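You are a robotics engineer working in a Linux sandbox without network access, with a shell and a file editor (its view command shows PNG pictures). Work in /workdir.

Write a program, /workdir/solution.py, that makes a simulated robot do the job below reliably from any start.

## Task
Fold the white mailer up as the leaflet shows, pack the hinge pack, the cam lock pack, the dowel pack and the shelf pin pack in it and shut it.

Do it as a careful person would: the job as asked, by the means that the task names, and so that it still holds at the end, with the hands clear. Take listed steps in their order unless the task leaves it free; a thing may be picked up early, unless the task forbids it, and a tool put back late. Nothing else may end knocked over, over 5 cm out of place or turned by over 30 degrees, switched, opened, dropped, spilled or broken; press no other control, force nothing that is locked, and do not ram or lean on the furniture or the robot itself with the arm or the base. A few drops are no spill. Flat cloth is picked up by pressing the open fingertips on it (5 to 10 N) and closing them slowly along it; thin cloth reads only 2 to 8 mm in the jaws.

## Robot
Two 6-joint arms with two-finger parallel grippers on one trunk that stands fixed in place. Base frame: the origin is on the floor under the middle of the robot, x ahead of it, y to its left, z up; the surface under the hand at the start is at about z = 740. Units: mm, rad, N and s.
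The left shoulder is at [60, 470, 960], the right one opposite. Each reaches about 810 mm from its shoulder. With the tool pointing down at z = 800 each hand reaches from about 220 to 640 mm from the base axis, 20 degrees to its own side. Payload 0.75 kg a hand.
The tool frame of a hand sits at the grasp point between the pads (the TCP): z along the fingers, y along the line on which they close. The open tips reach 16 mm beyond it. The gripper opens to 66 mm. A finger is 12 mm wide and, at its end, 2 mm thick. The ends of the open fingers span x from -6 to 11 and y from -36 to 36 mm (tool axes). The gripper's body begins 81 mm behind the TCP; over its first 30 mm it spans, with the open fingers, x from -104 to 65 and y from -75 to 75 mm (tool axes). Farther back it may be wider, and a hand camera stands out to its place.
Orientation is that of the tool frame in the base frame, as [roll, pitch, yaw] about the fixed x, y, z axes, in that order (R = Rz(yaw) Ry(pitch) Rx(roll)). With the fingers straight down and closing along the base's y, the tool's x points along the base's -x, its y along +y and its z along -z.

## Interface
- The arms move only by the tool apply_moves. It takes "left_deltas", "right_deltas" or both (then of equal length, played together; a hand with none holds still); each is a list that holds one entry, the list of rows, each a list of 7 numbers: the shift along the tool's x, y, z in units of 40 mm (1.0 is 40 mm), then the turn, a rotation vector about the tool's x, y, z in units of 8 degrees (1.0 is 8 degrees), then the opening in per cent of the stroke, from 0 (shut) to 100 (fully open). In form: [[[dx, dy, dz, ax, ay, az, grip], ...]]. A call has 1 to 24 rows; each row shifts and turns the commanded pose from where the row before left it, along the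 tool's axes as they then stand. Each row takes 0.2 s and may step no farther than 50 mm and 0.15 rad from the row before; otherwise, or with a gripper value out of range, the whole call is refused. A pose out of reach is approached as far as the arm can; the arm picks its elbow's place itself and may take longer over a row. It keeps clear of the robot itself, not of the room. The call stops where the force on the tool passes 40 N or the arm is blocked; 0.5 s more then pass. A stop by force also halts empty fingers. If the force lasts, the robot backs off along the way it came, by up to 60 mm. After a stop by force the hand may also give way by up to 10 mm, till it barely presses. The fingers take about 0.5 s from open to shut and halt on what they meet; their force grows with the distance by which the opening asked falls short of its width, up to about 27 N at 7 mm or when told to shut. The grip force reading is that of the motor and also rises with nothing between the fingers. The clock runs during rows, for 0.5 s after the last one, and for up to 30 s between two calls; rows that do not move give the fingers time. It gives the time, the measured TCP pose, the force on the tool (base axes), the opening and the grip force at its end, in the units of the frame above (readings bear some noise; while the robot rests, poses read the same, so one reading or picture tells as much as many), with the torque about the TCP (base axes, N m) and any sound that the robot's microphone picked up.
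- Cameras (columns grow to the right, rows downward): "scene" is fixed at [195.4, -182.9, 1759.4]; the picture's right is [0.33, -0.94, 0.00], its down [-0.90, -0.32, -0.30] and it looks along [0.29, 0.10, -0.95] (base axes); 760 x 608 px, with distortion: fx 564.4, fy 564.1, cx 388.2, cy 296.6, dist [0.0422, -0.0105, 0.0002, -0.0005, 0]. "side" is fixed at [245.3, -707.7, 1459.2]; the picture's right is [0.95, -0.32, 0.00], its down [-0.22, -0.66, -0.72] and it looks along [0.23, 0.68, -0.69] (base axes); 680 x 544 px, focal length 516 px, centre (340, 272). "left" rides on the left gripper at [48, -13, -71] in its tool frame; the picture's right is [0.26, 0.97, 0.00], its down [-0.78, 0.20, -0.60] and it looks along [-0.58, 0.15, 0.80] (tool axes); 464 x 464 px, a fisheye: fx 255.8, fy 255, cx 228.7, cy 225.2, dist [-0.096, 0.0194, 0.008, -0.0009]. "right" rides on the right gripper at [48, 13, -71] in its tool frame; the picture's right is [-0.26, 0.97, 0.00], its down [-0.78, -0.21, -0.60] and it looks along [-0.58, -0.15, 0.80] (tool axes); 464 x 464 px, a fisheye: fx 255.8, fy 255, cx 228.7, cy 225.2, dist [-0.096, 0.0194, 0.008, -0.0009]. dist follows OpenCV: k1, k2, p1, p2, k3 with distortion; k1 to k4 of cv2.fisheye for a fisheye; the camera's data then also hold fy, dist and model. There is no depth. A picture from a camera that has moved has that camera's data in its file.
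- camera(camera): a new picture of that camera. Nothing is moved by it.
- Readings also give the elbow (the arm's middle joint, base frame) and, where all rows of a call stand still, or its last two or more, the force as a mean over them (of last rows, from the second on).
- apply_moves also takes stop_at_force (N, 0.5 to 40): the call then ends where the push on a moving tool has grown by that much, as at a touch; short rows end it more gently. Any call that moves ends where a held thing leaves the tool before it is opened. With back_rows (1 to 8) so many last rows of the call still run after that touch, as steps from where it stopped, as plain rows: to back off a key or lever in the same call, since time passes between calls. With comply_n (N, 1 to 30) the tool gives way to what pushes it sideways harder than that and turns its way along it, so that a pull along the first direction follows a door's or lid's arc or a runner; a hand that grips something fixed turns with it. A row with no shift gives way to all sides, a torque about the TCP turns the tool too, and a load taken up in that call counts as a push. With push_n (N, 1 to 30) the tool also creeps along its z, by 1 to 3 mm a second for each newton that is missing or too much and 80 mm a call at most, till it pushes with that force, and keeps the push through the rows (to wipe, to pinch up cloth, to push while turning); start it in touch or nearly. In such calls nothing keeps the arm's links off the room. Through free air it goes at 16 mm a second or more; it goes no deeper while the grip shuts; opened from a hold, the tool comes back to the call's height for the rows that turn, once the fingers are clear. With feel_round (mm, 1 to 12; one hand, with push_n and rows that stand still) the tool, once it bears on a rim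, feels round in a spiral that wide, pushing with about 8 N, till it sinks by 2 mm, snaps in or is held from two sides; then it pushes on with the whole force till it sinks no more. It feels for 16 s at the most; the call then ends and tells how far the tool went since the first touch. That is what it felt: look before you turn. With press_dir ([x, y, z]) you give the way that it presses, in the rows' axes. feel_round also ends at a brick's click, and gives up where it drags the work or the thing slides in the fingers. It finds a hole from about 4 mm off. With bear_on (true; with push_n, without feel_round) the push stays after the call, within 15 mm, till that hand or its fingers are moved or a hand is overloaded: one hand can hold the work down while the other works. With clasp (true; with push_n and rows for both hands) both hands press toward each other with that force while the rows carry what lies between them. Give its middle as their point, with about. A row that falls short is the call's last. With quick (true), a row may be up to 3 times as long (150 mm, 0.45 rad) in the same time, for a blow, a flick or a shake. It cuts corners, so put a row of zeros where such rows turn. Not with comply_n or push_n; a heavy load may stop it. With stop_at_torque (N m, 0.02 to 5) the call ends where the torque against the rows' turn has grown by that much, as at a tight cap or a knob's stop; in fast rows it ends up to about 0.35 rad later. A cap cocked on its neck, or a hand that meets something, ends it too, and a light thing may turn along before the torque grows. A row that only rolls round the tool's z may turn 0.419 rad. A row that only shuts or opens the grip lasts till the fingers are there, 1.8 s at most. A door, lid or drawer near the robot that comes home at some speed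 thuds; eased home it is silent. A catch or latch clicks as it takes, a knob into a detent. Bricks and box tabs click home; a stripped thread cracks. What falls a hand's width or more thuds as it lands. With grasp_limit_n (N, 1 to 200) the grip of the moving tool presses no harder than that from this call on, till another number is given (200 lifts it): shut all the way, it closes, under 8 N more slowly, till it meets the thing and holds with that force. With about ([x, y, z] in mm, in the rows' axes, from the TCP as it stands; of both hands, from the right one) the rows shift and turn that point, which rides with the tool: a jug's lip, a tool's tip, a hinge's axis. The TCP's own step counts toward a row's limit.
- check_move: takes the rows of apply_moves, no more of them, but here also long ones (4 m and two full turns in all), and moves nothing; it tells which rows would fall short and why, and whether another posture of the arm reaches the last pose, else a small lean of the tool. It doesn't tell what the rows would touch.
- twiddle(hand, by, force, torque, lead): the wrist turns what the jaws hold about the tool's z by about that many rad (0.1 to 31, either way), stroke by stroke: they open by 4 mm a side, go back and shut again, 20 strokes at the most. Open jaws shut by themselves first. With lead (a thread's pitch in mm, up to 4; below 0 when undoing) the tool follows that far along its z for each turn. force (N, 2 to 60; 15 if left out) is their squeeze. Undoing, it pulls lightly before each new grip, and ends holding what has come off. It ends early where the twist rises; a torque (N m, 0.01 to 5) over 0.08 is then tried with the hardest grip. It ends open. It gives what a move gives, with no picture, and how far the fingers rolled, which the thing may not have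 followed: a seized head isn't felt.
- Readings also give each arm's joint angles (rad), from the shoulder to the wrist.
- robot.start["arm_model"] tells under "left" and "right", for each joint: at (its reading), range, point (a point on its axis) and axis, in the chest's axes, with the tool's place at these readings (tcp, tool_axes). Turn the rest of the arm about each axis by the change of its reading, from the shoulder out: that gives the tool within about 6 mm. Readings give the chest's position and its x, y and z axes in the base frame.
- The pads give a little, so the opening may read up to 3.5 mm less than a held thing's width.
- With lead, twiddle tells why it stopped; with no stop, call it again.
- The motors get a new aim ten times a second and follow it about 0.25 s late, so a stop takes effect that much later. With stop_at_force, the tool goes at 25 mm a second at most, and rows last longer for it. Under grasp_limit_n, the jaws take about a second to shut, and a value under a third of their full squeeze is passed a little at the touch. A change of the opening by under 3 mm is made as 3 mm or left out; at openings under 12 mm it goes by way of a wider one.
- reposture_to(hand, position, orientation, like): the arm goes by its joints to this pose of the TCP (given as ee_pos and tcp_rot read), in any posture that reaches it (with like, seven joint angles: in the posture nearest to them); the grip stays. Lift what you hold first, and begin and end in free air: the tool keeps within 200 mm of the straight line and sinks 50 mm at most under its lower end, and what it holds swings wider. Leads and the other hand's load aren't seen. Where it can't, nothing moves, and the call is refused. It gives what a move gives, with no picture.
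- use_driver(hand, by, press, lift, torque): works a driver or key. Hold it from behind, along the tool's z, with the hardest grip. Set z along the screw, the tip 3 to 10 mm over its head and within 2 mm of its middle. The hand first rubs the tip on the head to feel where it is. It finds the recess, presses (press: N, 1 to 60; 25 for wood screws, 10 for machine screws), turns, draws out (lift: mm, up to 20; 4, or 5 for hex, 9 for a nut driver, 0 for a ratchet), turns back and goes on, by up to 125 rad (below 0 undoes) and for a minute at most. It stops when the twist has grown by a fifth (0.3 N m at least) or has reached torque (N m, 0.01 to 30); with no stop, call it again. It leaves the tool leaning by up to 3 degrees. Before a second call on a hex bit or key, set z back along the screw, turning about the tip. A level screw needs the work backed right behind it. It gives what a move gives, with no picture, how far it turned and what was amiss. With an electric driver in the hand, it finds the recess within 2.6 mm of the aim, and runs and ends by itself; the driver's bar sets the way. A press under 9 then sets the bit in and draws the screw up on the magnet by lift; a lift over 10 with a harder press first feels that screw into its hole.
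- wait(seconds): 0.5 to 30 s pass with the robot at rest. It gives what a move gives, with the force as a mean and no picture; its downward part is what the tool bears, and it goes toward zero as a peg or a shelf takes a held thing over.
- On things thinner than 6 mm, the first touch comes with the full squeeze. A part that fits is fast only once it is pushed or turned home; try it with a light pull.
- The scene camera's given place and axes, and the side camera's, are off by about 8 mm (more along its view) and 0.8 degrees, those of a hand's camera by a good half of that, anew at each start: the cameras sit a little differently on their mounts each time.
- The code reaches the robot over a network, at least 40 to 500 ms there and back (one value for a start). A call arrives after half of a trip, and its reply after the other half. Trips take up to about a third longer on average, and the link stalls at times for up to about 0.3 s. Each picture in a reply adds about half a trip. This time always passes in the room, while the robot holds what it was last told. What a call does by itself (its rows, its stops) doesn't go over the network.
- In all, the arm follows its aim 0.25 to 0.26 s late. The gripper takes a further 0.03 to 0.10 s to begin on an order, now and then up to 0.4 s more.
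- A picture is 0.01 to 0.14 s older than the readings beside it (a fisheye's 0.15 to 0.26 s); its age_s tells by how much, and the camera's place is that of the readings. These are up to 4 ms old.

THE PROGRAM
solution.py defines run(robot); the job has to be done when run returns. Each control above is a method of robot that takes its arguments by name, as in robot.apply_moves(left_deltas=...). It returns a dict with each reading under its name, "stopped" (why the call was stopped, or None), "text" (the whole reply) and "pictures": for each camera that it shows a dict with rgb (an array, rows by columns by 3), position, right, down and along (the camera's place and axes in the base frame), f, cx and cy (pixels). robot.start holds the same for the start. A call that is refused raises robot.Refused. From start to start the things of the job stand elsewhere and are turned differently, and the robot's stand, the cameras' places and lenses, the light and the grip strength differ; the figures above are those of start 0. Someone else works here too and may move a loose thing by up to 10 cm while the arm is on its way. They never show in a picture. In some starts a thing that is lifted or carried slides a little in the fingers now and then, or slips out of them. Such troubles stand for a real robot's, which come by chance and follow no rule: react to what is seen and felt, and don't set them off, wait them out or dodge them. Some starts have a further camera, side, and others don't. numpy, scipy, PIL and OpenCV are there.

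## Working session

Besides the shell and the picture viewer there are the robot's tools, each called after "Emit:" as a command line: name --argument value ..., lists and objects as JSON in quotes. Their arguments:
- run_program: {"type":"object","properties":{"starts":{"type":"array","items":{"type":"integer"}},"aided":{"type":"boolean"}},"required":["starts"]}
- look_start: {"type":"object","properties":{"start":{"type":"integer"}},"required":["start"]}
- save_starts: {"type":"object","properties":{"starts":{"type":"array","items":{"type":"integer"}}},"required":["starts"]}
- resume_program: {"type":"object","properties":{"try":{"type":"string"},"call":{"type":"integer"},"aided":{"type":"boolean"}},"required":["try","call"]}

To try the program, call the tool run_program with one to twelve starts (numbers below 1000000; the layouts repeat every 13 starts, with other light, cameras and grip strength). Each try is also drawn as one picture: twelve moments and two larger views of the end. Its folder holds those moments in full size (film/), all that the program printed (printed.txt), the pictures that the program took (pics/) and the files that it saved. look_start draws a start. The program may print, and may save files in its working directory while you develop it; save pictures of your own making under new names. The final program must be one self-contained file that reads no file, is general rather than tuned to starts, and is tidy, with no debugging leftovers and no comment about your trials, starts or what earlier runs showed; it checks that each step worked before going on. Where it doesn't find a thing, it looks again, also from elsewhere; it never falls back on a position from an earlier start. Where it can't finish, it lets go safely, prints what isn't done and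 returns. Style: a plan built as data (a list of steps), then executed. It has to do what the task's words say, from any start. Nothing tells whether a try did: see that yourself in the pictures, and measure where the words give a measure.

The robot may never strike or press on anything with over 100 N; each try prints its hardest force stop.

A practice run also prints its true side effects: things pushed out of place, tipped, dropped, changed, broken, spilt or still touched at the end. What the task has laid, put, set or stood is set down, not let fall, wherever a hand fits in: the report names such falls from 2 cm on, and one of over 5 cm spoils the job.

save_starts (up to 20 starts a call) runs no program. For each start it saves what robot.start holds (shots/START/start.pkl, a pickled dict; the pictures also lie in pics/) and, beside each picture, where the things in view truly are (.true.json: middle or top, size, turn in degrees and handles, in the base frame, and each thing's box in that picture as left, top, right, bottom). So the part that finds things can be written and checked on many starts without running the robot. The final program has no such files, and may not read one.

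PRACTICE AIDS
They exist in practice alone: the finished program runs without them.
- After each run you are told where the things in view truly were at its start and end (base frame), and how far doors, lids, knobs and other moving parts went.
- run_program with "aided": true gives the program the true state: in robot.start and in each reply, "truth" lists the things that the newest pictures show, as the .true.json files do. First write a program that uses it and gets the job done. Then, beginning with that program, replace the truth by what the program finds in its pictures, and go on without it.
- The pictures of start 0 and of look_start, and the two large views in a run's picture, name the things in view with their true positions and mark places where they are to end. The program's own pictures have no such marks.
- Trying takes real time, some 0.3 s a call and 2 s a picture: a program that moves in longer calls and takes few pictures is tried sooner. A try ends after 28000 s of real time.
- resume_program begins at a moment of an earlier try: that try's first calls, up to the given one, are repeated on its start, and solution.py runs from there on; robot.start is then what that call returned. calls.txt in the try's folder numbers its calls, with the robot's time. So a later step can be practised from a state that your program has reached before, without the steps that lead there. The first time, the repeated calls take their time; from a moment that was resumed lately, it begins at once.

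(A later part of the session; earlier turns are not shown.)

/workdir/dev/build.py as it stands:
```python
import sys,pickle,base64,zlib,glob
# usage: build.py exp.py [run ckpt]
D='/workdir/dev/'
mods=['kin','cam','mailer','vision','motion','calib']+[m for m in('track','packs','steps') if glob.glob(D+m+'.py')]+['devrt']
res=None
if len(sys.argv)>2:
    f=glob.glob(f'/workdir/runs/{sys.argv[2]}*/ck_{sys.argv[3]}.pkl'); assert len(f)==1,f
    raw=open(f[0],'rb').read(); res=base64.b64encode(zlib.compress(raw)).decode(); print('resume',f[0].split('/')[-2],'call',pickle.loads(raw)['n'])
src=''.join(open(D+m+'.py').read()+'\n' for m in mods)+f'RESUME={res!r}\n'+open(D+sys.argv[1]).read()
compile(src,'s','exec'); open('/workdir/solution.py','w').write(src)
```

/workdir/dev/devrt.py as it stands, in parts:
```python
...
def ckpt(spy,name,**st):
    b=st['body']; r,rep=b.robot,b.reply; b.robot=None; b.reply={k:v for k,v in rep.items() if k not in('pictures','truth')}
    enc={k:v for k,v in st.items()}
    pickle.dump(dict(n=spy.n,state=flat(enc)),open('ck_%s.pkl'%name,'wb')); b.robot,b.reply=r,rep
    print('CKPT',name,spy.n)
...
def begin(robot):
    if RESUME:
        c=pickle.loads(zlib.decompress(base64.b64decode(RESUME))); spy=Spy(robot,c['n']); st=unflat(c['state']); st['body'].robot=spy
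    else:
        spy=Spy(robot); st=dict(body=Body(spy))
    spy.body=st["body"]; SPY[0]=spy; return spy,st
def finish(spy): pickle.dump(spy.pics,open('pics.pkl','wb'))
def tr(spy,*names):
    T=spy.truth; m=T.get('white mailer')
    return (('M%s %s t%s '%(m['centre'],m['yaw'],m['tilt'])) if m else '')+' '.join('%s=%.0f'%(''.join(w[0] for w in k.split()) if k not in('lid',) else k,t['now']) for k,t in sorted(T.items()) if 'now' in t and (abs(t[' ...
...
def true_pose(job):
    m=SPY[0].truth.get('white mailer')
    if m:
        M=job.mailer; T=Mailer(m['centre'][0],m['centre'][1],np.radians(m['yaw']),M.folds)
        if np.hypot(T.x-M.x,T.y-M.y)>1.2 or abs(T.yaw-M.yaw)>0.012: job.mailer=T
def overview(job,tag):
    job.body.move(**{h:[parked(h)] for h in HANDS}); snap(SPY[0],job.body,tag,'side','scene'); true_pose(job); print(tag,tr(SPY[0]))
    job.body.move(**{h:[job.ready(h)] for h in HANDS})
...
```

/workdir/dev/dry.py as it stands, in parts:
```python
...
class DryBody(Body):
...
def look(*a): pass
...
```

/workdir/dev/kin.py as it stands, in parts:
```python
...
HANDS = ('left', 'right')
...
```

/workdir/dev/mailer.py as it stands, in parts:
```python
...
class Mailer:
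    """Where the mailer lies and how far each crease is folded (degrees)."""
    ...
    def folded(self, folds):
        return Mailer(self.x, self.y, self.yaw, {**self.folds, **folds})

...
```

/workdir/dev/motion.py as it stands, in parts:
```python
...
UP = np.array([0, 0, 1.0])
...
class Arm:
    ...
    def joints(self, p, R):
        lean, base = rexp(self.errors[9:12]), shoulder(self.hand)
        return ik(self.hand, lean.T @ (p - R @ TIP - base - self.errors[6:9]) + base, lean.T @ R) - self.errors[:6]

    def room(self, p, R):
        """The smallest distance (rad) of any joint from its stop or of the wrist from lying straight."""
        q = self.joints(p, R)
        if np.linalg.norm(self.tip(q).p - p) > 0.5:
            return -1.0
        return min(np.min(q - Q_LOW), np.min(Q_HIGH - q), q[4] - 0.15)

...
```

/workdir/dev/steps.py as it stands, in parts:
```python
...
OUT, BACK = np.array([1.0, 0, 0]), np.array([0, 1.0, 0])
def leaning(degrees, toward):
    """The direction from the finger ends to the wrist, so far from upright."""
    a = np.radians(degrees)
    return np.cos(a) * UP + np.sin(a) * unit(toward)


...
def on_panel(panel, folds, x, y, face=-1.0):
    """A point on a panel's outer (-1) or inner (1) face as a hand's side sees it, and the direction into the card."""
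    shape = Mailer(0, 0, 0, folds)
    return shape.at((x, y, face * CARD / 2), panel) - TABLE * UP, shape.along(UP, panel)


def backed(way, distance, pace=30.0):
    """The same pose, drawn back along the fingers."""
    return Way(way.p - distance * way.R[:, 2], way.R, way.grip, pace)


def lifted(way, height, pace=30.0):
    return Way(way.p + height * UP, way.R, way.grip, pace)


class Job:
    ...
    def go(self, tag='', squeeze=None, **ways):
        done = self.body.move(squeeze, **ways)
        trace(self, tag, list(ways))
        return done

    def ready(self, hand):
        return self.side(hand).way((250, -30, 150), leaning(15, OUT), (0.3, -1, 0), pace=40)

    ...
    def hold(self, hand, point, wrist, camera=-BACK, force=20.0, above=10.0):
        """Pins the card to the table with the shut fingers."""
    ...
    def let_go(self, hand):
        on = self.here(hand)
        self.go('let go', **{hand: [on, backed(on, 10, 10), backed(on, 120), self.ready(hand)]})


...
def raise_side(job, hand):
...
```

```bash
cd /workdir/dev; cat kin.py cam.py vision.py calib.py base.py
```

```text
import numpy as np
from scipy.spatial.transform import Rotation as Rot

HANDS = ('left', 'right')
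SIDE = {'left': -1.0, 'right': 1.0}
UPPER_ARM = np.array([59.6, 0.0, 300.0])
FOREARM, HAND = 300.0, 199.8
Q_LOW = np.array([-3.054, -1.815, 0.035, -3.054, -1.832, -3.054])
Q_HIGH = np.array([3.054, 1.221, 3.106, 3.054, 2.199, 3.054])


def rz(a):
    c, s = np.cos(a), np.sin(a)
    return np.array([[c, -s, 0], [s, c, 0], [0, 0, 1.0]])


def ry(a):
    c, s = np.cos(a), np.sin(a)
    return np.array([[c, 0, s], [0, 1.0, 0], [-s, 0, c]])


def rx(a):
    c, s = np.cos(a), np.sin(a)
    return np.array([[1.0, 0, 0], [0, c, -s], [0, s, c]])


def rexp(v):
    return Rot.from_rotvec(np.asarray(v, float)).as_matrix()


def rlog(R):
    return Rot.from_matrix(R).as_rotvec()


def unit(v):
    v = np.asarray(v, float)
    return v / np.linalg.norm(v)


def shoulder(hand):
    return np.array([60.0, -470.0 * SIDE[hand], 960.0])


def chain(hand, q):
    """Points on the six joint axes, the axes, and the tool's pose."""
    s = SIDE[hand]
    R1 = rz(s * q[0])
    R2 = R1 @ ry(q[1])
    R3 = R2 @ ry(q[2])
    R4 = R3 @ rz(s * q[3])
    R5 = R4 @ ry(q[4])
    R6 = R5 @ rz(s * q[5])
    S = shoulder(hand)
    E = S + R2 @ UPPER_ARM
    W = E + R3[:, 2] * FOREARM
    points = np.array([S, S, E, W, W, W])
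    axes = np.array([s * R1[:, 2], R1[:, 1], R1[:, 1], s * R3[:, 2], R4[:, 1], s * R5[:, 2]])
    return points, axes, W + R6[:, 2] * HAND, R6


def fk(hand, q):
    return chain(hand, q)[2:]


def jacobian(hand, q):
    points, axes, p, _ = chain(hand, q)
    return np.vstack([np.cross(axes, p - points).T, axes.T])


def weight_torques(hand, q):
    """About how hard the arm's own weight loads each joint (N m)."""
    points, axes, p, R = chain(hand, q)
    S, E, W = points[[0, 2, 3]]
    torques = np.zeros(6)
    for mass, middle, joints in ((0.8, S + 0.7 * (E - S), 2), (0.75, E + 0.55 * (W - E), 4), (1.0, p + R @ [-12, 0, -110], 6)):
        torques[:joints] += np.sum(axes * np.cross(middle - points, [0, 0, -0.00981 * mass]), 1)[:joints]
    return torques


def ik(hand, p, R):
    """Elbow-up, wrist-down joint angles for a tool pose (the nearest ones if it is out of reach)."""
    s = SIDE[hand]
    w = np.asarray(p, float) - R[:, 2] * HAND - shoulder(hand)
    azimuth = np.arctan2(w[1], w[0])
    r, d = np.hypot(w[0], w[1]), np.linalg.norm(w)
    a, bend = np.linalg.norm(UPPER_ARM), np.arctan2(UPPER_ARM[0], UPPER_ARM[2])
    elbow = np.arccos(np.clip((d * d - a * a - FOREARM ** 2) / (2 * a * FOREARM), -1, 1))
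    lift = np.arctan2(r, w[2]) - np.arctan2(FOREARM * np.sin(elbow), a + FOREARM * np.cos(elbow)) - bend
    elbow += bend
    M = (rz(azimuth) @ ry(lift + elbow)).T @ R
    return np.array([s * azimuth, lift, elbow, s * np.arctan2(M[1, 2], M[0, 2]),
                     np.arccos(np.clip(M[2, 2], -1, 1)), s * np.arctan2(M[2, 1], -M[2, 0])])


def joints_of(reply, hand):
    return np.delete(np.array(reply[hand + '_joint angles'], float), 2)


def pose_of(reply, hand):
    return (np.array(reply[hand + '_ee_pos'], float),
            Rot.from_euler('xyz', reply[hand + '_tcp_rot']).as_matrix())
import cv2


class View:
    """A picture with the pose and lens of its camera."""

    def __init__(self, picture, pose=None):
        self.rgb = picture['rgb']
        self.focal = np.array([picture['f'], picture.get('fy', picture['f'])], float)
        self.centre = np.array([picture['cx'], picture['cy']], float)
        self.fisheye = picture.get('model') == 'fisheye'
        self.dist = np.array(picture.get('dist', np.zeros(5)), float)
        if pose is None:
            u, _, vt = np.linalg.svd(np.column_stack([picture['right'], picture['down'], picture['along']]))
            pose = np.array(picture['position'], float), u @ vt
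        self.p, self.R = pose

    def project(self, points, pose=None):
        p, R = pose or (self.p, self.R)
        c = (np.asarray(points, float) - p) @ R
        k = self.dist
        if self.fisheye:
            r = np.maximum(np.hypot(c[..., 0], c[..., 1]), 1e-9)
            t = np.minimum(np.arctan2(r, c[..., 2]), 1.6)
            t2 = t * t
            xy = c[..., :2] * (t * (1 + t2 * (k[0] + t2 * (k[1] + t2 * (k[2] + t2 * k[3])))) / r)[..., None]
        else:
            x, y = c[..., 0] / c[..., 2], c[..., 1] / c[..., 2]
            r2 = x * x + y * y
            g = 1 + r2 * (k[0] + r2 * (k[1] + r2 * k[4]))
            xy = np.stack([x * g + 2 * k[2] * x * y + k[3] * (r2 + 2 * x * x),
                           y * g + k[2] * (r2 + 2 * y * y) + 2 * k[3] * x * y], -1)
        return xy * self.focal + self.centre

    def rays(self, pixels):
        xy = ((np.asarray(pixels, float) - self.centre) / self.focal).reshape(-1, 1, 2)
        if self.fisheye:
            xy = cv2.fisheye.undistortPoints(xy, np.eye(3), self.dist)
        else:
            xy = cv2.undistortPoints(xy, np.eye(3), self.dist)
        d = np.column_stack([xy.reshape(-1, 2), np.ones(len(xy))]) @ self.R.T
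        return d / np.linalg.norm(d, axis=1, keepdims=True)

    def on_plane(self, pixels, z):
        d = self.rays(pixels)
        return self.p + d * ((z - self.p[2]) / d[:, 2:])

    def sample(self, points, image=None):
        uv = self.project(points).astype(np.float32)
        return cv2.remap(self.rgb if image is None else image, uv[..., 0], uv[..., 1], cv2.INTER_LINEAR)
# ---------------------------------------------------------------- seeing
from scipy.optimize import least_squares

FINGER_EDGES = np.array([(7.8, 0.5, 16.4), (-2.1, 0.05, 15.6), (19, 25.5, -39), (-26.5, 6.9, -52.5)])
POSE_SCALE = np.array([1, 1, 1, 0.005, 0.005, 0.005])


def pixels_at(image, uv):
    flat = uv.reshape(-1, uv.shape[-2], 2).astype(np.float32)
    return cv2.remap(image, flat[..., 0], flat[..., 1], cv2.INTER_LINEAR).reshape(uv.shape[:-1] + image.shape[2:])


def nudged(pose, x):
    return pose[0] + x[:3], rexp(x[3:6]) @ pose[1]


def card_images(view):
    """How white each pixel is (1 for lit card), and where no part of the robot is in the way."""
    smooth = cv2.GaussianBlur(view.rgb.astype(np.float32), (0, 0), 0.7)
    white = 0.6 * smooth[..., 2] + 0.4 * smooth[..., 1]
    level = np.percentile(white, 97)
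    dark = cv2.morphologyEx((smooth.max(2) < 0.36 * level).astype(np.uint8), cv2.MORPH_OPEN, np.ones((7, 7), np.uint8))
    return white / level, 1 - cv2.dilate(dark, np.ones((7, 7), np.uint8)).astype(np.float32)


def find_edges(view, pose, image, clear, points, tangents, inside, reach, contrast=0.05):
    """Searches across each model edge for the steepest fall in the image, seen from inside."""
    uv = view.project(points, pose)
    t = view.project(points + 0.5 * tangents, pose) - uv
    t /= np.linalg.norm(t, axis=1, keepdims=True) + 1e-9
    n = np.column_stack([t[:, 1], -t[:, 0]])
    n *= np.where(np.sum(n * (uv - view.project(inside, pose)), 1) < 0, -1, 1)[:, None]
    s = np.arange(-reach - 1, reach + 1.01, 0.5)
    line = uv[:, None] + n[:, None] * s[None, :, None]
    profile = sum(pixels_at(image, line + k * t[:, None]) for k in (-1, 0, 1)) / 3
    free = pixels_at(clear, line) > 0.99
    fall = (profile[:, :-2] - profile[:, 2:]) * (free[:, :-2] & free[:, 2:])
    k = np.clip(np.argmax(fall * (1 - 0.3 * (s[1:-1] / (reach + 1)) ** 2), 1), 1, fall.shape[1] - 2)
    a, b, c = (fall[np.arange(len(k)), k + j] for j in (-1, 0, 1))
    offset = s[k + 1] + 0.25 * np.clip((a - c) / np.minimum(a - 2 * b + c, -1e-6), -2, 2)
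    found = (b > contrast) & (a > 0) & (c > 0) & (b >= a) & (b >= c) & free[:, len(s) // 2]
    return uv + n * offset[:, None], n, found


def fit_camera(view, pose, image, clear, points, tangents, inside, reaches, leash=None):
    """Moves a camera's pose till known edges lie on the picture's. Gives pose, information, inliers."""
    first = pose
    for reach in reaches:
        target, n, found = find_edges(view, pose, image, clear, points, tangents, inside, reach)
        if found.sum() < 15:
            return pose, np.zeros((6, 6)), 0

        def misfit(x):
            p, R = nudged(pose, x)
            gaps = np.sum((view.project(points[found], (p, R)) - target[found]) * n[found], 1)
            return np.r_[gaps, 0 * x if leash is None else np.r_[p - first[0], rlog(R @ first[1].T)] * leash]

        fit = least_squares(misfit, np.zeros(6), loss='cauchy', f_scale=reach / 4, x_scale=POSE_SCALE)
        pose = nudged(pose, fit.x)
    return pose, fit.jac[:-6].T @ fit.jac[:-6], int(np.sum(np.abs(fit.fun[:-6]) < 0.7))


def camera_from_blank(view, mailer, search):
    """The true pose of a camera, from its picture of the flat blank. search: degrees to try."""
    white, clear = card_images(view)
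    points, normals = outline_samples()
    points, normals = mailer.at(points), mailer.along(normals)
    pose = view.p, view.R
    for step, count in ((2.0, int(search / 2)), (0.7, 2 if search else 0)):
        angles = np.radians(step * np.arange(-count, count + 1))
        pairs = np.stack([points - 3 * step * normals, points + 3 * step * normals])[:, ::2]
        pivot = pose[0] + pose[1] @ [0, -15, 80]
        turns = Rot.from_rotvec(np.stack(np.meshgrid(angles, angles, angles), -1).reshape(-1, 3)).as_matrix()
        poses = [(pivot + turn @ (pose[0] - pivot), turn @ pose[1]) for turn in turns]

        def contrast(candidate):
            uv = view.project(pairs, candidate)
            inner, outer = pixels_at(white, uv)
            return np.sum(np.clip(inner - outer, -0.2, 0.2) * pixels_at(clear, uv).min(0))

        pose = max(poses, key=contrast)
    return fit_camera(view, pose, white, clear, points, np.cross([0, 0, 1.0], normals), points - normals, (10, 7, 4, 3, 2))


def camera_from_fingers(view, mount, opening):
    """The true pose of a hand camera in its tool frame, from the outline of the open fingers."""
    near, far, back, root = FINGER_EDGES
    points, tangents, inside = [], [], []
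    for s in (1, -1):
        flip, shift = np.array([1, s, 1]), np.array([0, opening / 2, 0])
        for a, b, parts in ((near, far, (0.25, 0.5, 0.75)), (near, back, np.linspace(0.06, 0.7, 10)),
                            (far, root, np.linspace(0.06, 0.8, 10))):
            for u in parts:
                points.append((a + u * (b - a) + shift) * flip)
                tangents.append(unit(b - a) * flip)
                inside.append((FINGER_EDGES.mean(0) + shift) * flip)
    grey = cv2.GaussianBlur(view.rgb.astype(np.float32).mean(2), (0, 0), 0.7)
    darkness = -np.minimum(grey / np.percentile(grey, 90), 0.62)
    pose = mount
    for image, reaches in ((darkness, (28, 20, 12, 6)), (-grey / np.percentile(grey, 90), (3, 2))):
        pose, information, count = fit_camera(view, pose, image, np.ones_like(grey), np.array(points), np.array(tangents),
                                              np.array(inside), reaches, 0.15 / np.array([4, 4, 4, 0.006, 0.006, 0.006]))
    return pose, information, count


def top_view(view, z, x_range, y_range, mm):
    """The picture laid out on a level plane: rows along x, columns along y."""
    x, y = np.meshgrid(np.arange(*x_range, mm), np.arange(*y_range, mm), indexing='ij')
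    return np.stack([x, y, np.full(x.shape, z)], -1)


def find_blank(view):
    """Searches a fixed camera's picture for the flat blank. Gives the mailer and the share of its outline seen."""
    white, clear = card_images(view)
    mm = 4.0
    grid = top_view(view, TABLE + CARD, (-200, 1100), (-800, 800), mm)
    white, clear = view.sample(grid, white), view.sample(grid, clear) > 0.99
    points, normals = outline_samples(8.0)
    best = (-np.inf, None)
    xs, ys = np.meshgrid(np.arange(200, 600, mm), np.arange(-300, 300, mm), indexing='ij')
    i0, j0 = np.rint((np.array([200, -300]) - grid[0, 0, :2]) / mm).astype(int)
    for yaw in np.radians(np.arange(-180, 180, 3.0)):
        inner, outer = (np.rint((points + d * normals) @ rz(yaw).T / mm).astype(int) for d in (-7, 7))
        score = np.zeros(xs.shape, np.float32)
        for a, b in zip(inner, outer):
            wa, wb = (np.s_[i0 + c[0]:i0 + c[0] + xs.shape[0], j0 + c[1]:j0 + c[1] + xs.shape[1]] for c in (a, b))
            score += np.clip(white[wa] - white[wb], -0.15, 0.15) * (clear[wa] & clear[wb])
        k = np.unravel_index(np.argmax(score), score.shape)
        if score[k] > best[0]:
            best = score[k], Mailer(xs[k], ys[k], yaw)
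    return best[1], best[0] / (0.15 * len(points))

# ---------------------------------------------------------------- calibrating on the flat blank

ARM_SPREAD = np.r_[0.02, 0.02, 0.02, 0.07, 0.07, 0.07, 6, 6, 3, 0.005, 0.005, 0.002, 4, 4, 4.5, 0.006, 0.006, 0.006]
CAMERA_SPREAD = np.r_[8, 8, 12, 0.012, 0.012, 0.012]


def whitener(information, floor):
    spread = 0.3 ** 2 * np.linalg.inv(information + np.diag(1e-6 / POSE_SCALE ** 2)) + np.diag(np.square(floor))
    return np.linalg.inv(np.linalg.cholesky(spread))


def pose_gap(a, b):
    return np.r_[a[0] - b[0], rlog(a[1] @ b[1].T)]


class Calibration:
    """Joins pictures of the blank and of the fingers into the errors of the arms and the cameras."""

    def __init__(self, body, mailer):
        self.body, self.mailer = body, mailer
        self.sightings, self.mounts, self.given = [], [], {}

    def add_blank(self, camera, view, search):
        pose, information, count = camera_from_blank(view, self.mailer, search)
        if count < 90:
            return False
        if camera in self.body.arms:
            q, floor = self.body.arms[camera].reading, [0.3] * 3 + [0.0012] * 3
        else:
            q, floor = None, [0.1] * 3 + [0.0001] * 3
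            self.given.setdefault(camera, (view.p, view.R))
        self.sightings.append((camera, q, self.mailer.frame(), pose, whitener(information, floor)))
        return True

    def add_fingers(self, hand, view):
        pose, information, count = camera_from_fingers(view, self.body.arms[hand].mount(), self.body.reply[hand + '_opening'])
        if count >= 30:
            self.mounts.append((hand, pose, whitener(information, [0.5] * 3 + [0.004] * 3)))

    def solve(self):
        arms, cameras = self.body.arms, list(self.given)

        def unpack(x):
            errors = {hand: x[3 + 18 * i:21 + 18 * i] * ARM_SPREAD for i, hand in enumerate(HANDS)}
            fixed = {c: nudged(self.given[c], x[39 + 6 * i:45 + 6 * i] * CAMERA_SPREAD) for i, c in enumerate(cameras)}
            return Mailer(x[0], x[1], x[2] / 100), errors, fixed

        def misfit(x):
            mailer, errors, fixed = unpack(x)
            p, R = mailer.frame()
            parts = [x[3:]]
            for camera, q, (p0, R0), seen, weight in self.sightings:
                c, C = fixed[camera] if q is None else arms[camera].camera(q, errors[camera])
                parts.append(weight @ pose_gap((p0 + R0 @ R.T @ (c - p), R0 @ R.T @ C), seen))
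            for hand, seen, weight in self.mounts:
                parts.append(weight @ pose_gap(arms[hand].mount(errors[hand]), seen))
            return np.concatenate(parts)

        x = np.r_[self.mailer.x, self.mailer.y, self.mailer.yaw * 100, np.zeros(36 + 6 * len(cameras))]
        x = least_squares(misfit, x).x
        fit = least_squares(misfit, x, loss='soft_l1', f_scale=2.0)
        self.mailer, errors, fixed = unpack(fit.x)
        self.body.fixed.update(fixed)
        for hand in HANDS:
            arms[hand].errors = errors[hand]
        return np.abs(fit.fun[len(x) - 3:]).reshape(-1, 6).max(1)


def parked(hand):
    return Way(np.array([290.0, -480 * SIDE[hand], 985.0]), DOWN, 66.0, 40.0)


def survey_ways(arm, mailer):
    """Poses with very different wrist angles from which the hand camera sees the blank."""
    s, ways = SIDE[arm.hand], []
    middle = mailer.at((0, 50, 0))
    for heading, lean, tilt, distance in ((0.9, 0.35, 0.0, 250), (0.0, 0.15, 0.35, 200), (-0.3, 0.0, 0.2, 130), (0.8, 0.1, -0.4, 170),
                                          (1.9, 0.15, 0.25, 160), (1.7, 0.55, -0.1, 130), (1.1, -0.2, 0.0, 120)):
        R = rz(s * heading) @ ry(-lean) @ rx(s * tilt) @ DOWN
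        p = middle - R @ [-0.42, 0, 0.9] * distance
        p[0], p[2] = max(p[0], 260), max(p[2], 850)
        while arm.room(p, R) < 0.1 and np.linalg.norm(p - middle) < 400:
            p = p + 10 * unit(shoulder(arm.hand) + [200, 0, 0] - p)
        if arm.room(p, R) >= 0.1:
            ways.append(Way(p, R, 66.0, 40.0))
    return ways


def calibrate(body):
    for hand, arm in body.arms.items():
        body.reposture(hand, arm.joints(*parked(hand)[:2]))
    scene = body.look('scene')
    mailer, share = find_blank(scene)
    calibration = Calibration(body, mailer)
    if share < 0.4 or not calibration.add_blank('scene', scene, 0):
        raise Unfinished('the flat mailer was not found')
    calibration.solve()
    if 'side' in body.fixed:
        calibration.add_blank('side', body.look('side'), 0)
    for hand, arm in body.arms.items():
        for i, way in enumerate(survey_ways(arm, calibration.mailer)):
            body.move(**{hand: [way] * 3})
            arm.learn_softness()
            view = body.look(hand)
            if i < 2:
                calibration.add_fingers(hand, view)
            calibration.add_blank(hand, view, 12 if i == 0 else 6)
            gaps = calibration.solve()
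        body.move(**{hand: [parked(hand)]})
    print('calibration', gaps.round(1))
    return calibration.mailer

import sys,pickle,glob,json,os
sys.path.insert(0,'/workdir/dev')
for f in ('kin','cam','view','mailer','vision','motion','calib'):
    if os.path.exists(f'/workdir/dev/{f}.py'): exec(open(f'/workdir/dev/{f}.py').read())
np.set_printoptions(suppress=True,precision=2,linewidth=170)
```

View /workdir/start0/pics/000_scene.png

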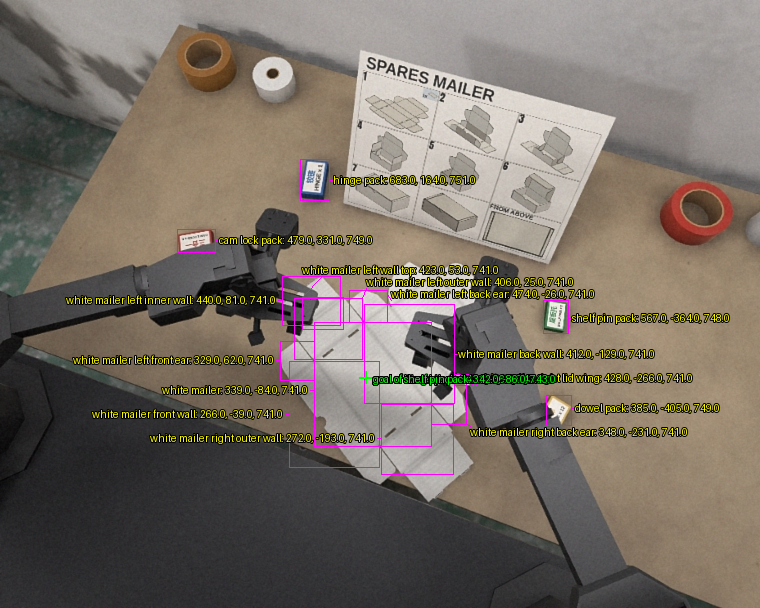

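View /workdir/tmp/s.png

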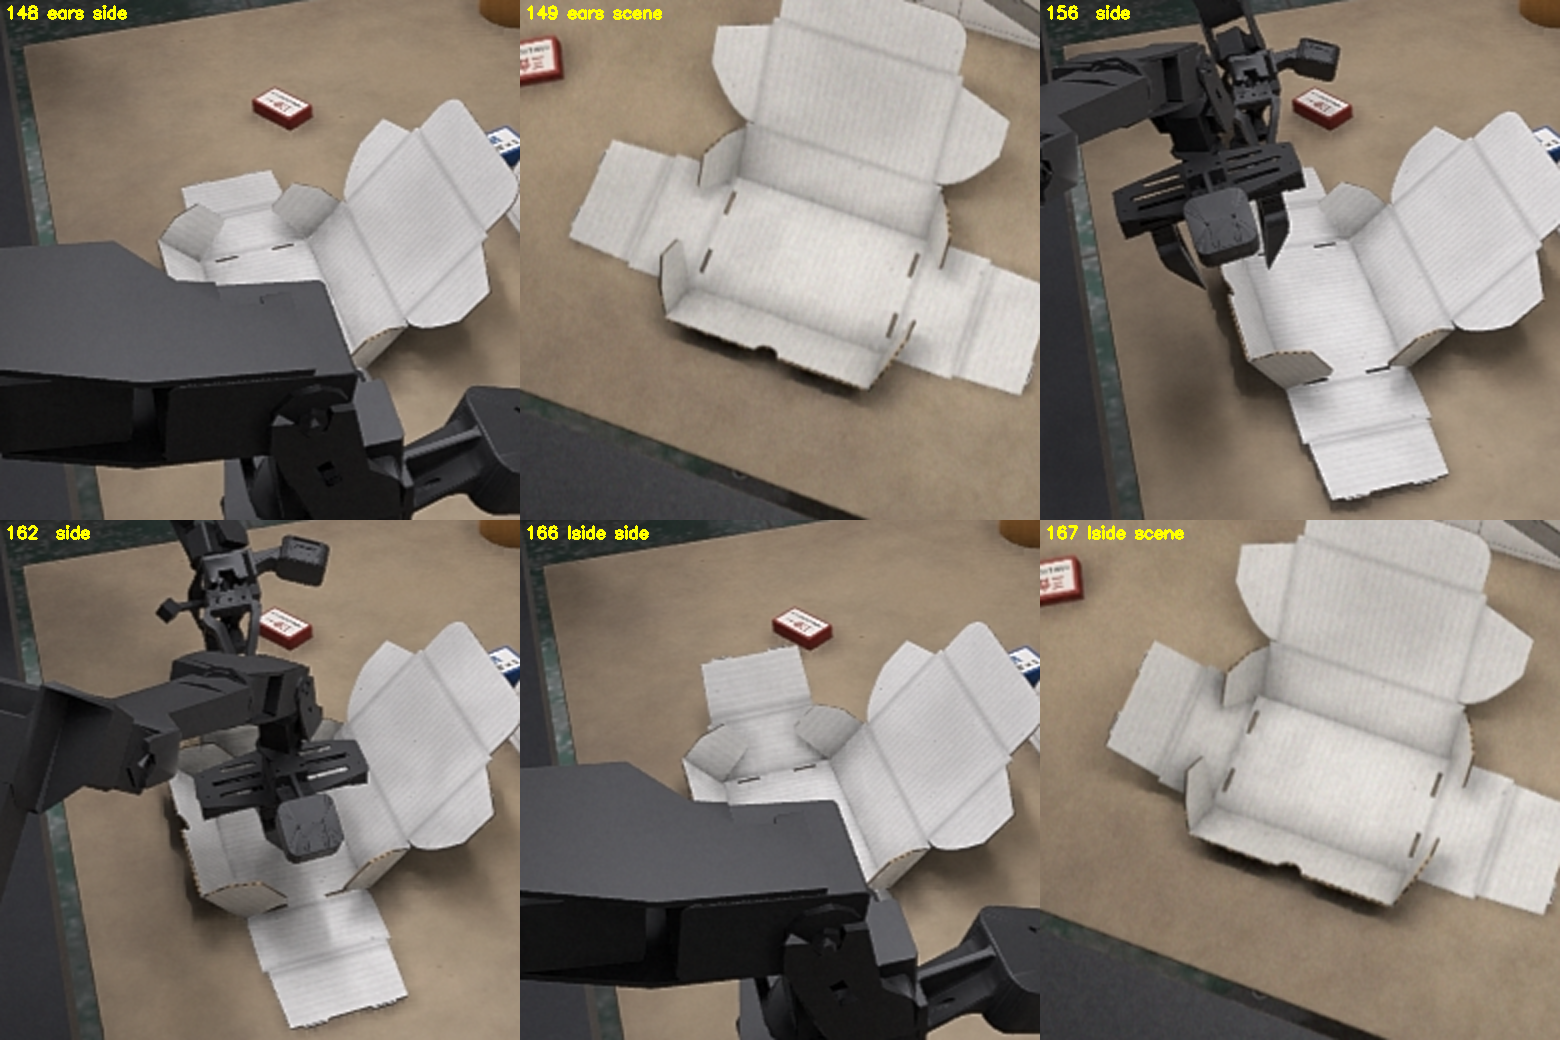

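```bash
cd /workdir; tail -30 runs/035_start0/printed.txt | cut -c1-260; grep -n "def curl_side" -A45 tmp/steps_old1.py; cat dev/view.py
```

```text
126 hold | r [21.5  0.3  3.1] e[ 1.5  0.3 -0.6] F[ 1.9 -1.2 18.4] o0  M[381.0, -3.0, 741.0] -91.0 t0 bw=46 fw=54 lfe=22 rbe=1 rfe=1
129 ear in | l [-69.1 -42.   33.3] e[ 1.2 -1.3 -3.3] F[-5.4 -3.2  0.9] o0  M[381.0, -3.0, 741.0] -91.0 t0 bw=46 fw=50 lfe=136 rbe=1 rfe=1
130 ear back | l [-174.4  -47.7   96.5] e[ 0.3 -0.  -0.8] F[ 1.2  1.6 -3.1] o0  M[381.0, -3.0, 741.0] -91.0 t0 bw=46 fw=50 lfe=69 rbe=1 rfe=1
132 ear in | l [-71.4  49.2  36.7] e[-1.3  3.4 -1.7] F[-5.7 -5.4  1.5] o0  M[381.0, -3.0, 741.0] -91.0 t0 bw=45 fw=50 lbe=133 lfe=69 rbe=1 rfe=1
133 ear back | l [-174.6   53.2   96.7] e[ 0.2  1.1 -1.5] F[ 1.5  5.2 -3. ] o0  M[382.0, -3.0, 741.0] -91.0 t0 bw=45 fw=50 lbe=67 rbe=1 rfe=1
134 away | l [-251.3  -28.2  148.6] e[-1.3  1.8 -1.4] F[ 3.   4.3 -1.9] o0  M[382.0, -3.0, 741.0] -91.0 t0 bw=45 fw=50 lbe=67 lfe=69 rbe=1 rfe=1
135 let go | r [249.4 -28.6 150.2] e[-0.6  1.4  0.2] F[-3.5  4.  -0.9] o0  M[382.0, -3.0, 741.0] -91.0 t0 lbe=67 lfe=69 rbe=1 rfe=1
137 hold | l [-21.7   2.7   2.5] e[-1.7  2.7 -1.1] F[-4.7 -4.3 21. ] o0  M[382.0, -3.0, 741.0] -91.0 t0 bw=45 fw=50 lbe=67 lfe=69 rbe=1 rfe=1
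140 ear in | r [ 69.2 -45.1  36.1] e[-1.1 -4.5 -0.6] F[ 5.5 -3.1  2. ] o0  M[385.0, 0.0, 741.0] -90.0 t0 bw=44 fw=49 lbe=67 lfe=69 low=1 rfe=138 row=1
141 ear back | r [175.1 -48.5  97.5] e[ 0.3 -0.9  0.2] F[-2.1  3.4 -1.4] o0  M[385.0, 0.0, 741.0] -90.0 t0 bw=44 fw=48 lbe=67 lfe=69 low=1 rfe=70 row=1
143 ear in | r [69.9 46.6 39.8] e[-0.2  0.8  1.4] F[ 4.3 -4.6  1.3] o0  M[385.0, 0.0, 741.0] -90.0 t0 bw=46 fw=48 lbe=67 lfe=69 low=1 rbe=126 rfe=70 rlw=1 row=1
144 ear back | r [174.6  52.1  96.4] e[-0.2 -0.  -1.8] F[-2.8  4.1 -1.8] o0  M[385.0, 0.0, 741.0] -90.0 t0 bw=46 fw=48 lbe=67 lfe=69 low=1 rbe=63 rlw=1 row=1
145 away | r [250.1 -29.4 150.5] e[0.1 0.6 0.5] F[-3.   4.2 -0.6] o0  M[385.0, 0.0, 741.0] -90.0 t0 bw=46 fw=48 lbe=67 lfe=69 low=1 rbe=63 rfe=70 row=1
146 let go | l [-249.6  -28.7  148. ] e[ 0.4  1.3 -2. ] F[ 2.9  3.6 -0.2] o0  M[386.0, -1.0, 741.0] -90.0 t0 lbe=67 lfe=69 low=1 rbe=63 rfe=70 row=1
ears M[386.0, -1.0, 741.0] -90.0 t0 lfe=69 low=1 rfe=70 row=1
CKPT ears 150
152 around | r [ 24.  -81.6  30.4] e[ 0.  -1.4  1.5] F[-0.3  0.1  2.1] o56  M[386.0, -1.0, 741.0] -90.0 t0 bw=46 fw=48 lfe=69 low=1 rbe=63 rfe=70 row=1
153 lift | r [ 22.9 -54.4  75.2] e[-1.1 -1.  -0.7] F[-0.8  0.2 -3. ] o2  M[390.0, 0.0, 759.0] -90.0 t18 bw=46 fw=66 lfe=69 rbe=63 rfe=70
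154 under | l [-186.8   -7.2   26.3] e[-3.2  2.8 -3.9] F[-0.6 -3.3  2.3] o60  M[390.0, 0.0, 760.0] -90.0 t19 bw=46 fw=65 lbe=66 lfe=69 rbe=63 rfe=70
155 lower | r [ 24.8 -76.1  94.2] e[ 0.8 -1.5 -2.1] F[ 0.1 -0.5 -3.2] o56  M[388.0, -2.0, 747.0] -90.0 t6 fw=54 lbe=66 lfe=69 liw=1 low=2 lwt=2 rbe=63 rfe=70
157 hold | r [25.8 -0.5  2.1] e[ 0.8 -0.5 -1.1] F[-4.1  3.  20.4] o0  M[387.0, -3.0, 741.0] -90.0 t0 bw=45 fw=54 lbe=66 lfe=69 liw=2 low=4 lwt=2 rbe=63 rfe=70 row=1
158 side up | l [-169.4   -5.8   79.1] e[1.4 4.2 2.9] F[-0.3  0.8 -4.5] o60  M[387.0, -3.0, 741.0] -90.0 t0 bw=45 fw=54 lbe=66 lfe=68 liw=6 low=26 lwt=7 rbe=63 rfe=70 row=1
159 side up | l [-131.7   -7.9  116.3] e[2.3 2.1 2.3] F[-1.3 -1.  -4.5] o60  M[387.0, -3.0, 741.0] -90.0 t0 bw=45 fw=54 lbe=66 lfe=68 liw=6 low=56 lwt=7 rbe=63 rfe=70 row=1
160 side up | l [-81.6 -10.9 127.6] e[ 1.7 -0.9 -0.8] F[-3.4 -2.9  0.8] o60  M[387.0, -3.0, 741.0] -90.0 t0 bw=45 fw=52 lbe=86 lfe=86 liw=6 low=85 lwt=7 rbe=63 rfe=70 row=1
161 side up | l [-56.  -10.1 122.6] e[ 0.8 -0.1 -2.6] F[-4.6 -3.3  1.4] o60  M[387.0, -3.0, 741.0] -90.0 t0 bw=45 fw=52 lbe=103 lfe=105 liw=6 low=99 lwt=7 rbe=63 rfe=70 row=1
163 side ease | l [-251.   -27.7  148.7] e[-1.   2.3 -1.3] F[ 1.6  4.4 -0.2] o0  M[387.0, -3.0, 741.0] -90.0 t0 bw=45 fw=52 lbe=67 lfe=69 liw=1 low=48 rbe=63 rfe=70 row=1
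164 let go | r [249.1 -29.4 150.8] e[-0.9  0.6  0.8] F[-2.5  4.  -0.6] o0  M[387.0, -3.0, 741.0] -90.0 t0 lbe=67 lfe=69 liw=1 low=48 lwt=1 rbe=63 rfe=70 row=1
lside M[387.0, -3.0, 741.0] -90.0 t0 lfe=69 liw=1 low=48 lwt=1 rfe=70 row=1
CKPT lside 168
213:def curl_side(job, hand):
214-    side, wrist = job.side(hand), leaning(8, OUT)
215-    catch_edge(job, hand, (221, 0), 60, OUT, wrist, -BACK, 48.0)
216-    points = swing((161, 0), 60, OUT, wrist, np.arange(16, 90, 8.0))
217-    points += [flap_point(*row) for row in ((0, 100, 38), (10, 110, 36), (25, 112, 35), (40, 112, 35), (55, 112, 35), (70, 110, 35), (84, 108, 35))]
218-    leans = np.interp(np.arange(len(points)), (0, 9, len(points)), (8, 20, 30))
219-    ways = [side.way(point, leaning(lean, OUT), -BACK, 66.0, OUT, pace=8) for point, lean in zip([points[0] + 6 * OUT] + points, [8, *leans])]
220-    for part in (ways[:11], ways[11:14], ways[14:]):
221-        job.go('curl', **{hand: part})
222-    job.go('curl back', **{hand: [side.way(flap_point(*row), leaning(30, OUT), -BACK, 66.0, OUT, pace=14) for row in ((60, 85, 35), (36, 55, 35))]
223-                           + [side.way((190, 0, 130), leaning(30, OUT), -BACK, 66.0, OUT)]})
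224-
225-
226-def roll_side(job, hand):
227-    side = job.side(hand)
228-
229-    def fork(x, z, lean, grip, pace=8):
230-        return side.way((x, 0, z), leaning(lean, OUT), -BACK, grip, OUT, pace)
231-
232-    job.go('fork', **{hand: [fork(230, 120, 45, 40, 30), fork(205, 28, 45, 40, 30)]})
233-    for part in ([fork(150, 28, 45, 40)], [fork(120, 34, 45, 40), fork(101, 36, 45, 40)], [fork(100, 34, 25, 40), fork(100, 32, 10, 36)],
234-                 [fork(100, 24, 3, 28, 4), fork(100, 16, 0, 22, 4)], [fork(100, 13, 0, 16, 2), fork(100, 13, 0, 12, 2)]):
235-        job.go('roll', **{hand: part})
236-        look(job, hand)
237-    squeeze = fork(100, 13, 0, 10.5)
238-    job.go('squeeze', **{hand: [squeeze._replace(grip=0.0)] * 4})
239-    job.go('open', **{hand: [squeeze._replace(grip=26.0)] * 3})
240-    job.go('up', **{hand: [lifted(squeeze._replace(grip=26.0), 80, 15), job.ready(hand)]})
import cv2, numpy as np, pickle, sys
def sheet(ims,cols,path,w=None,labels=None):
    out=[]
    for i,im in enumerate(ims):
        im=np.ascontiguousarray(im[...,::-1])
        if w: im=cv2.resize(im,(w,int(im.shape[0]*w/im.shape[1])),interpolation=cv2.INTER_AREA if w<im.shape[1] else cv2.INTER_CUBIC)
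        cv2.putText(im,str(labels[i] if labels else i),(5,18),0,0.55,(0,255,255),2); out.append(im)
    H=max(o.shape[0] for o in out); W=max(o.shape[1] for o in out)
    out=[cv2.copyMakeBorder(o,0,H-o.shape[0],0,W-o.shape[1],0) for o in out]
    while len(out)%cols: out.append(np.zeros_like(out[0]))
    cv2.imwrite(path,np.vstack([np.hstack(out[i:i+cols]) for i in range(0,len(out),cols)]))
```

```bash
cd /workdir/dev; cat >> steps.py <<'EOF'


def rolled(outer, apex):
    return {'right outer': outer, 'right top': apex / 2, 'right inner': apex / 2}


def crease_side(job, hand, upto=85):
    """Takes the end of a standing side flap between the jaws and bends it over."""
    side, rest = job.side(hand), job.mailer.folds[hand + ' outer']

    def way(outer, apex, grip, pace=12):
        point = on_panel('right inner', rolled(outer, apex), 177, 0, 0.0)[0]
        return side.way(point, leaning(90 - outer - apex, OUT), -BACK, grip, pace=pace)

    around = way(rest, 0, 40.0)
    job.go('around', **{hand: [backed(around, 70, 40), around]})
    job.go('bend', **{hand: [way(rest, 0, 0.0)] * 3 + [way(rest - 3 * apex / 40, apex, 0.0, 24) for apex in np.linspace(0, upto, 6)[1:]]})
    look(job, 'side')
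    off = way(rest, upto / 2, 40.0)
    job.go('off', **{hand: [way(rest, upto / 2, 0.0, 24), off, off, backed(off, 70)]})


def roll_ways(side, y=0.0):
    ways = []
    for outer, apex, lean, grip in ((40, 30, 30, 66), (50, 45, 30, 66), (66, 55, 30, 66), (80, 70, 30, 66), (88, 90, 28, 66), (90, 120, 20, 62),
                                    (90, 150, 8, 42), (90, 168, 2, 26)):
        point, normal = on_panel('right inner', rolled(outer, apex), 208, y)
        ways.append(side.way(point, leaning(lean, OUT), -BACK, grip, -OUT, 8, normal, 2.5 * (apex > 50)))
    return ways
EOF
cat > ../tmp/d2.py <<'EOF'
exec(open('/workdir/dev/dry.py').read())
F={'front':52,'back':45,'left front ear':68,'left back ear':66,'right front ear':68,'right back ear':66,'left outer':48,'right outer':48}
job=Job(DryBody(),Mailer(385,0,np.radians(-90),F))
job.go('rdy',**{h:[job.ready(h)] for h in HANDS})
for h in HANDS:
    crease_side(job,h)
    job.go('rdy',**{h:[job.ready(h)]})
    a=job.body.arms[h]; side=job.side(h)
    for cam in (-BACK,BACK):
      for lean in (42,20,0,-20,-35,-45,-55):
        w=side.way((135,0,55),leaning(lean,OUT),cam); print(h,cam,lean,a.room(w.p,w.R).round(2),a.joints(w.p,w.R))
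job.hold('right',(25,0),leaning(22,OUT),BACK,above=15)
for w in roll_ways(job.side('left')): job.go('roll',left=[w])
EOF
python3 ../tmp/d2.py
```

```text
rdy          l+r rows   7 room 0.90(j4) step 0.10 table 212 plat 119 hands 390 body - fingers -
around       l rows  12 room 0.67(j4) step 0.14 table  81 plat 119 hands 363 body - fingers -
bend         l rows  29 room 0.22(j1) step 0.09 table  81 plat 116 hands 185 body - fingers 0 left inner
off          l rows  14 room 0.28(j1) step 0.09 table  98 plat 126 hands 194 body - fingers 0 left inner
rdy          l rows   5 room 0.84(j1) step 0.15 table 212 plat 119 hands 285 body - fingers -
left [-0. -1. -0.] 42 0.5 [ 0.53  0.5   1.99  1.26  0.65 -0.53]
left [-0. -1. -0.] 20 0.52 [0.67 0.49 1.8  0.44 0.67 0.35]
left [-0. -1. -0.] 0 0.63 [ 0.8   0.6   1.55 -0.    0.99  0.8 ]
left [-0. -1. -0.] -20 0.43 [ 0.89  0.79  1.24 -0.22  1.4   0.96]
left [-0. -1. -0.] -35 0.24 [ 0.95  0.98  0.94 -0.34  1.72  0.99]
left [-0. -1. -0.] -45 0.07 [ 0.98  1.15  0.69 -0.44  1.96  0.95]Traceback (most recent call last):
  File "/workdir/dev/../tmp/d2.py", line 11, in <module>
    w=side.way((135,0,55),leaning(lean,OUT),cam); print(h,cam,lean,a.room(w.p,w.R).round(2),a.joints(w.p,w.R))
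                                                                   ^^^^^^^^^^^^^^^^^^^^^
AttributeError: 'float' object has no attribute 'round'
```

```bash
cd /workdir/dev; sed -i 's/a.room(w.p,w.R).round(2)/round(a.room(w.p,w.R),2)/; s/for lean in (42,20,0,-20,-35,-45,-55)/for lean in ()/' ../tmp/d2.py; python3 ../tmp/d2.py
cat > exp19.py <<'EOF'
def run(robot):
    spy,st=begin(robot); b=st['body']; job=Job(b,st['M'].folded({'front':52,'back':45,'left outer':48}))
    try:
        raise_side(job,'right'); job.mailer=job.mailer.folded({'right outer':48}); true_pose(job); ckpt(spy,'rside',body=b,M=job.mailer)
        crease_side(job,'left'); job.go('rdy',left=[job.ready('left')]); look(job,'side'); true_pose(job); print(tr(spy)); ckpt(spy,'crease',body=b,M=job.mailer)
        job.hold('right',(25,0),leaning(22,OUT),BACK,above=15)
        ways=roll_ways(job.side('left'))
        job.go('to',left=[backed(ways[0],60),ways[0]])
        for w in ways[1:]:
            job.go('roll',left=[w]); look(job,'left')
        w=ways[-1]; mid=job.side('left').way((95,0,16),UP,-BACK,0.0,pace=3)
        job.go('squeeze',left=[mid._replace(grip=18.0)]+[mid]*3); look(job,'left')
        job.go('open',left=[mid._replace(grip=30.0)]*3); look(job,'left')
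        job.go('up',left=[lifted(mid._replace(grip=30.0),80,15),job.ready('left')]); job.let_go('right')
        overview(job,'rolled')
    finally: finish(spy)
EOF
python3 build.py exp19.py 035 lside
```

```text
rdy          l+r rows   7 room 0.90(j4) step 0.10 table 212 plat 119 hands 390 body - fingers -
around       l rows  12 room 0.67(j4) step 0.14 table  81 plat 119 hands 363 body - fingers -
bend         l rows  29 room 0.22(j1) step 0.09 table  81 plat 116 hands 185 body - fingers 0 left inner
off          l rows  14 room 0.28(j1) step 0.09 table  98 plat 126 hands 194 body - fingers 0 left inner
rdy          l rows   5 room 0.84(j1) step 0.15 table 212 plat 119 hands 285 body - fingers -
around       r rows  12 room 0.67(j4) step 0.14 table  81 plat 119 hands 363 body - fingers -
bend         r rows  29 room 0.22(j1) step 0.09 table  81 plat 116 hands 185 body - fingers 0 right inner
off          r rows  14 room 0.28(j1) step 0.09 table  98 plat 126 hands 194 body - fingers 0 right inner
rdy          r rows   5 room 0.84(j1) step 0.15 table 212 plat 119 hands 285 body - fingers -
hold         r rows  31 room 0.44(j1) step 0.12 table  64 plat  98 hands 221 body 17 right inner fingers -
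roll         l rows  18 room 0.65(j4) step 0.03 table 114 plat 114 hands 157 body - fingers 6 left inner
roll         l rows   5 room 0.66(j4) step 0.02 table 116 plat 143 hands 128 body - fingers 12 left inner
roll         l rows   5 room 0.66(j4) step 0.02 table 127 plat 143 hands  92 body - fingers 0 left inner
roll         l rows   5 room 0.64(j4) step 0.02 table 118 plat 143 hands  60 body - fingers 0 left inner
roll         l rows   4 room 0.62(j4) step 0.02 table 103 plat 138 hands  45 body 17 left inner fingers 3 left inner
roll         l rows   9 room 0.60(j1) step 0.03 table  95 plat 139 hands  41 body 10 left inner fingers 1 left inner
roll         l rows  10 room 0.53(j1) step 0.03 table  94 plat 139 hands  19 body 9 left inner fingers 2 left outer
roll         l rows   4 room 0.49(j1) step 0.03 table  94 plat 137 hands  12 body 17 left inner fingers 3 left outer
resume 035_start0 call 168
```

```bash
cd /workdir/dev; python3 - <<'EOF'
s=open('exp19.py').read()
s=s.replace("""        for w in ways[1:]:
            job.go('roll',left=[w]); look(job,'left')
""","""        for i,w in enumerate(ways[1:]):
            job.go('roll',left=[w])
            if i==3: job.let_go('right')
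            if i>=2: look(job,'side')
""").replace("; job.let_go('right')\n        overview","\n        overview").replace("look(job,'left')","look(job,'side')")
open('exp19.py','w').write(s)
EOF
python3 build.py exp19.py 035 lside
```

```text
resume 035_start0 call 168
```

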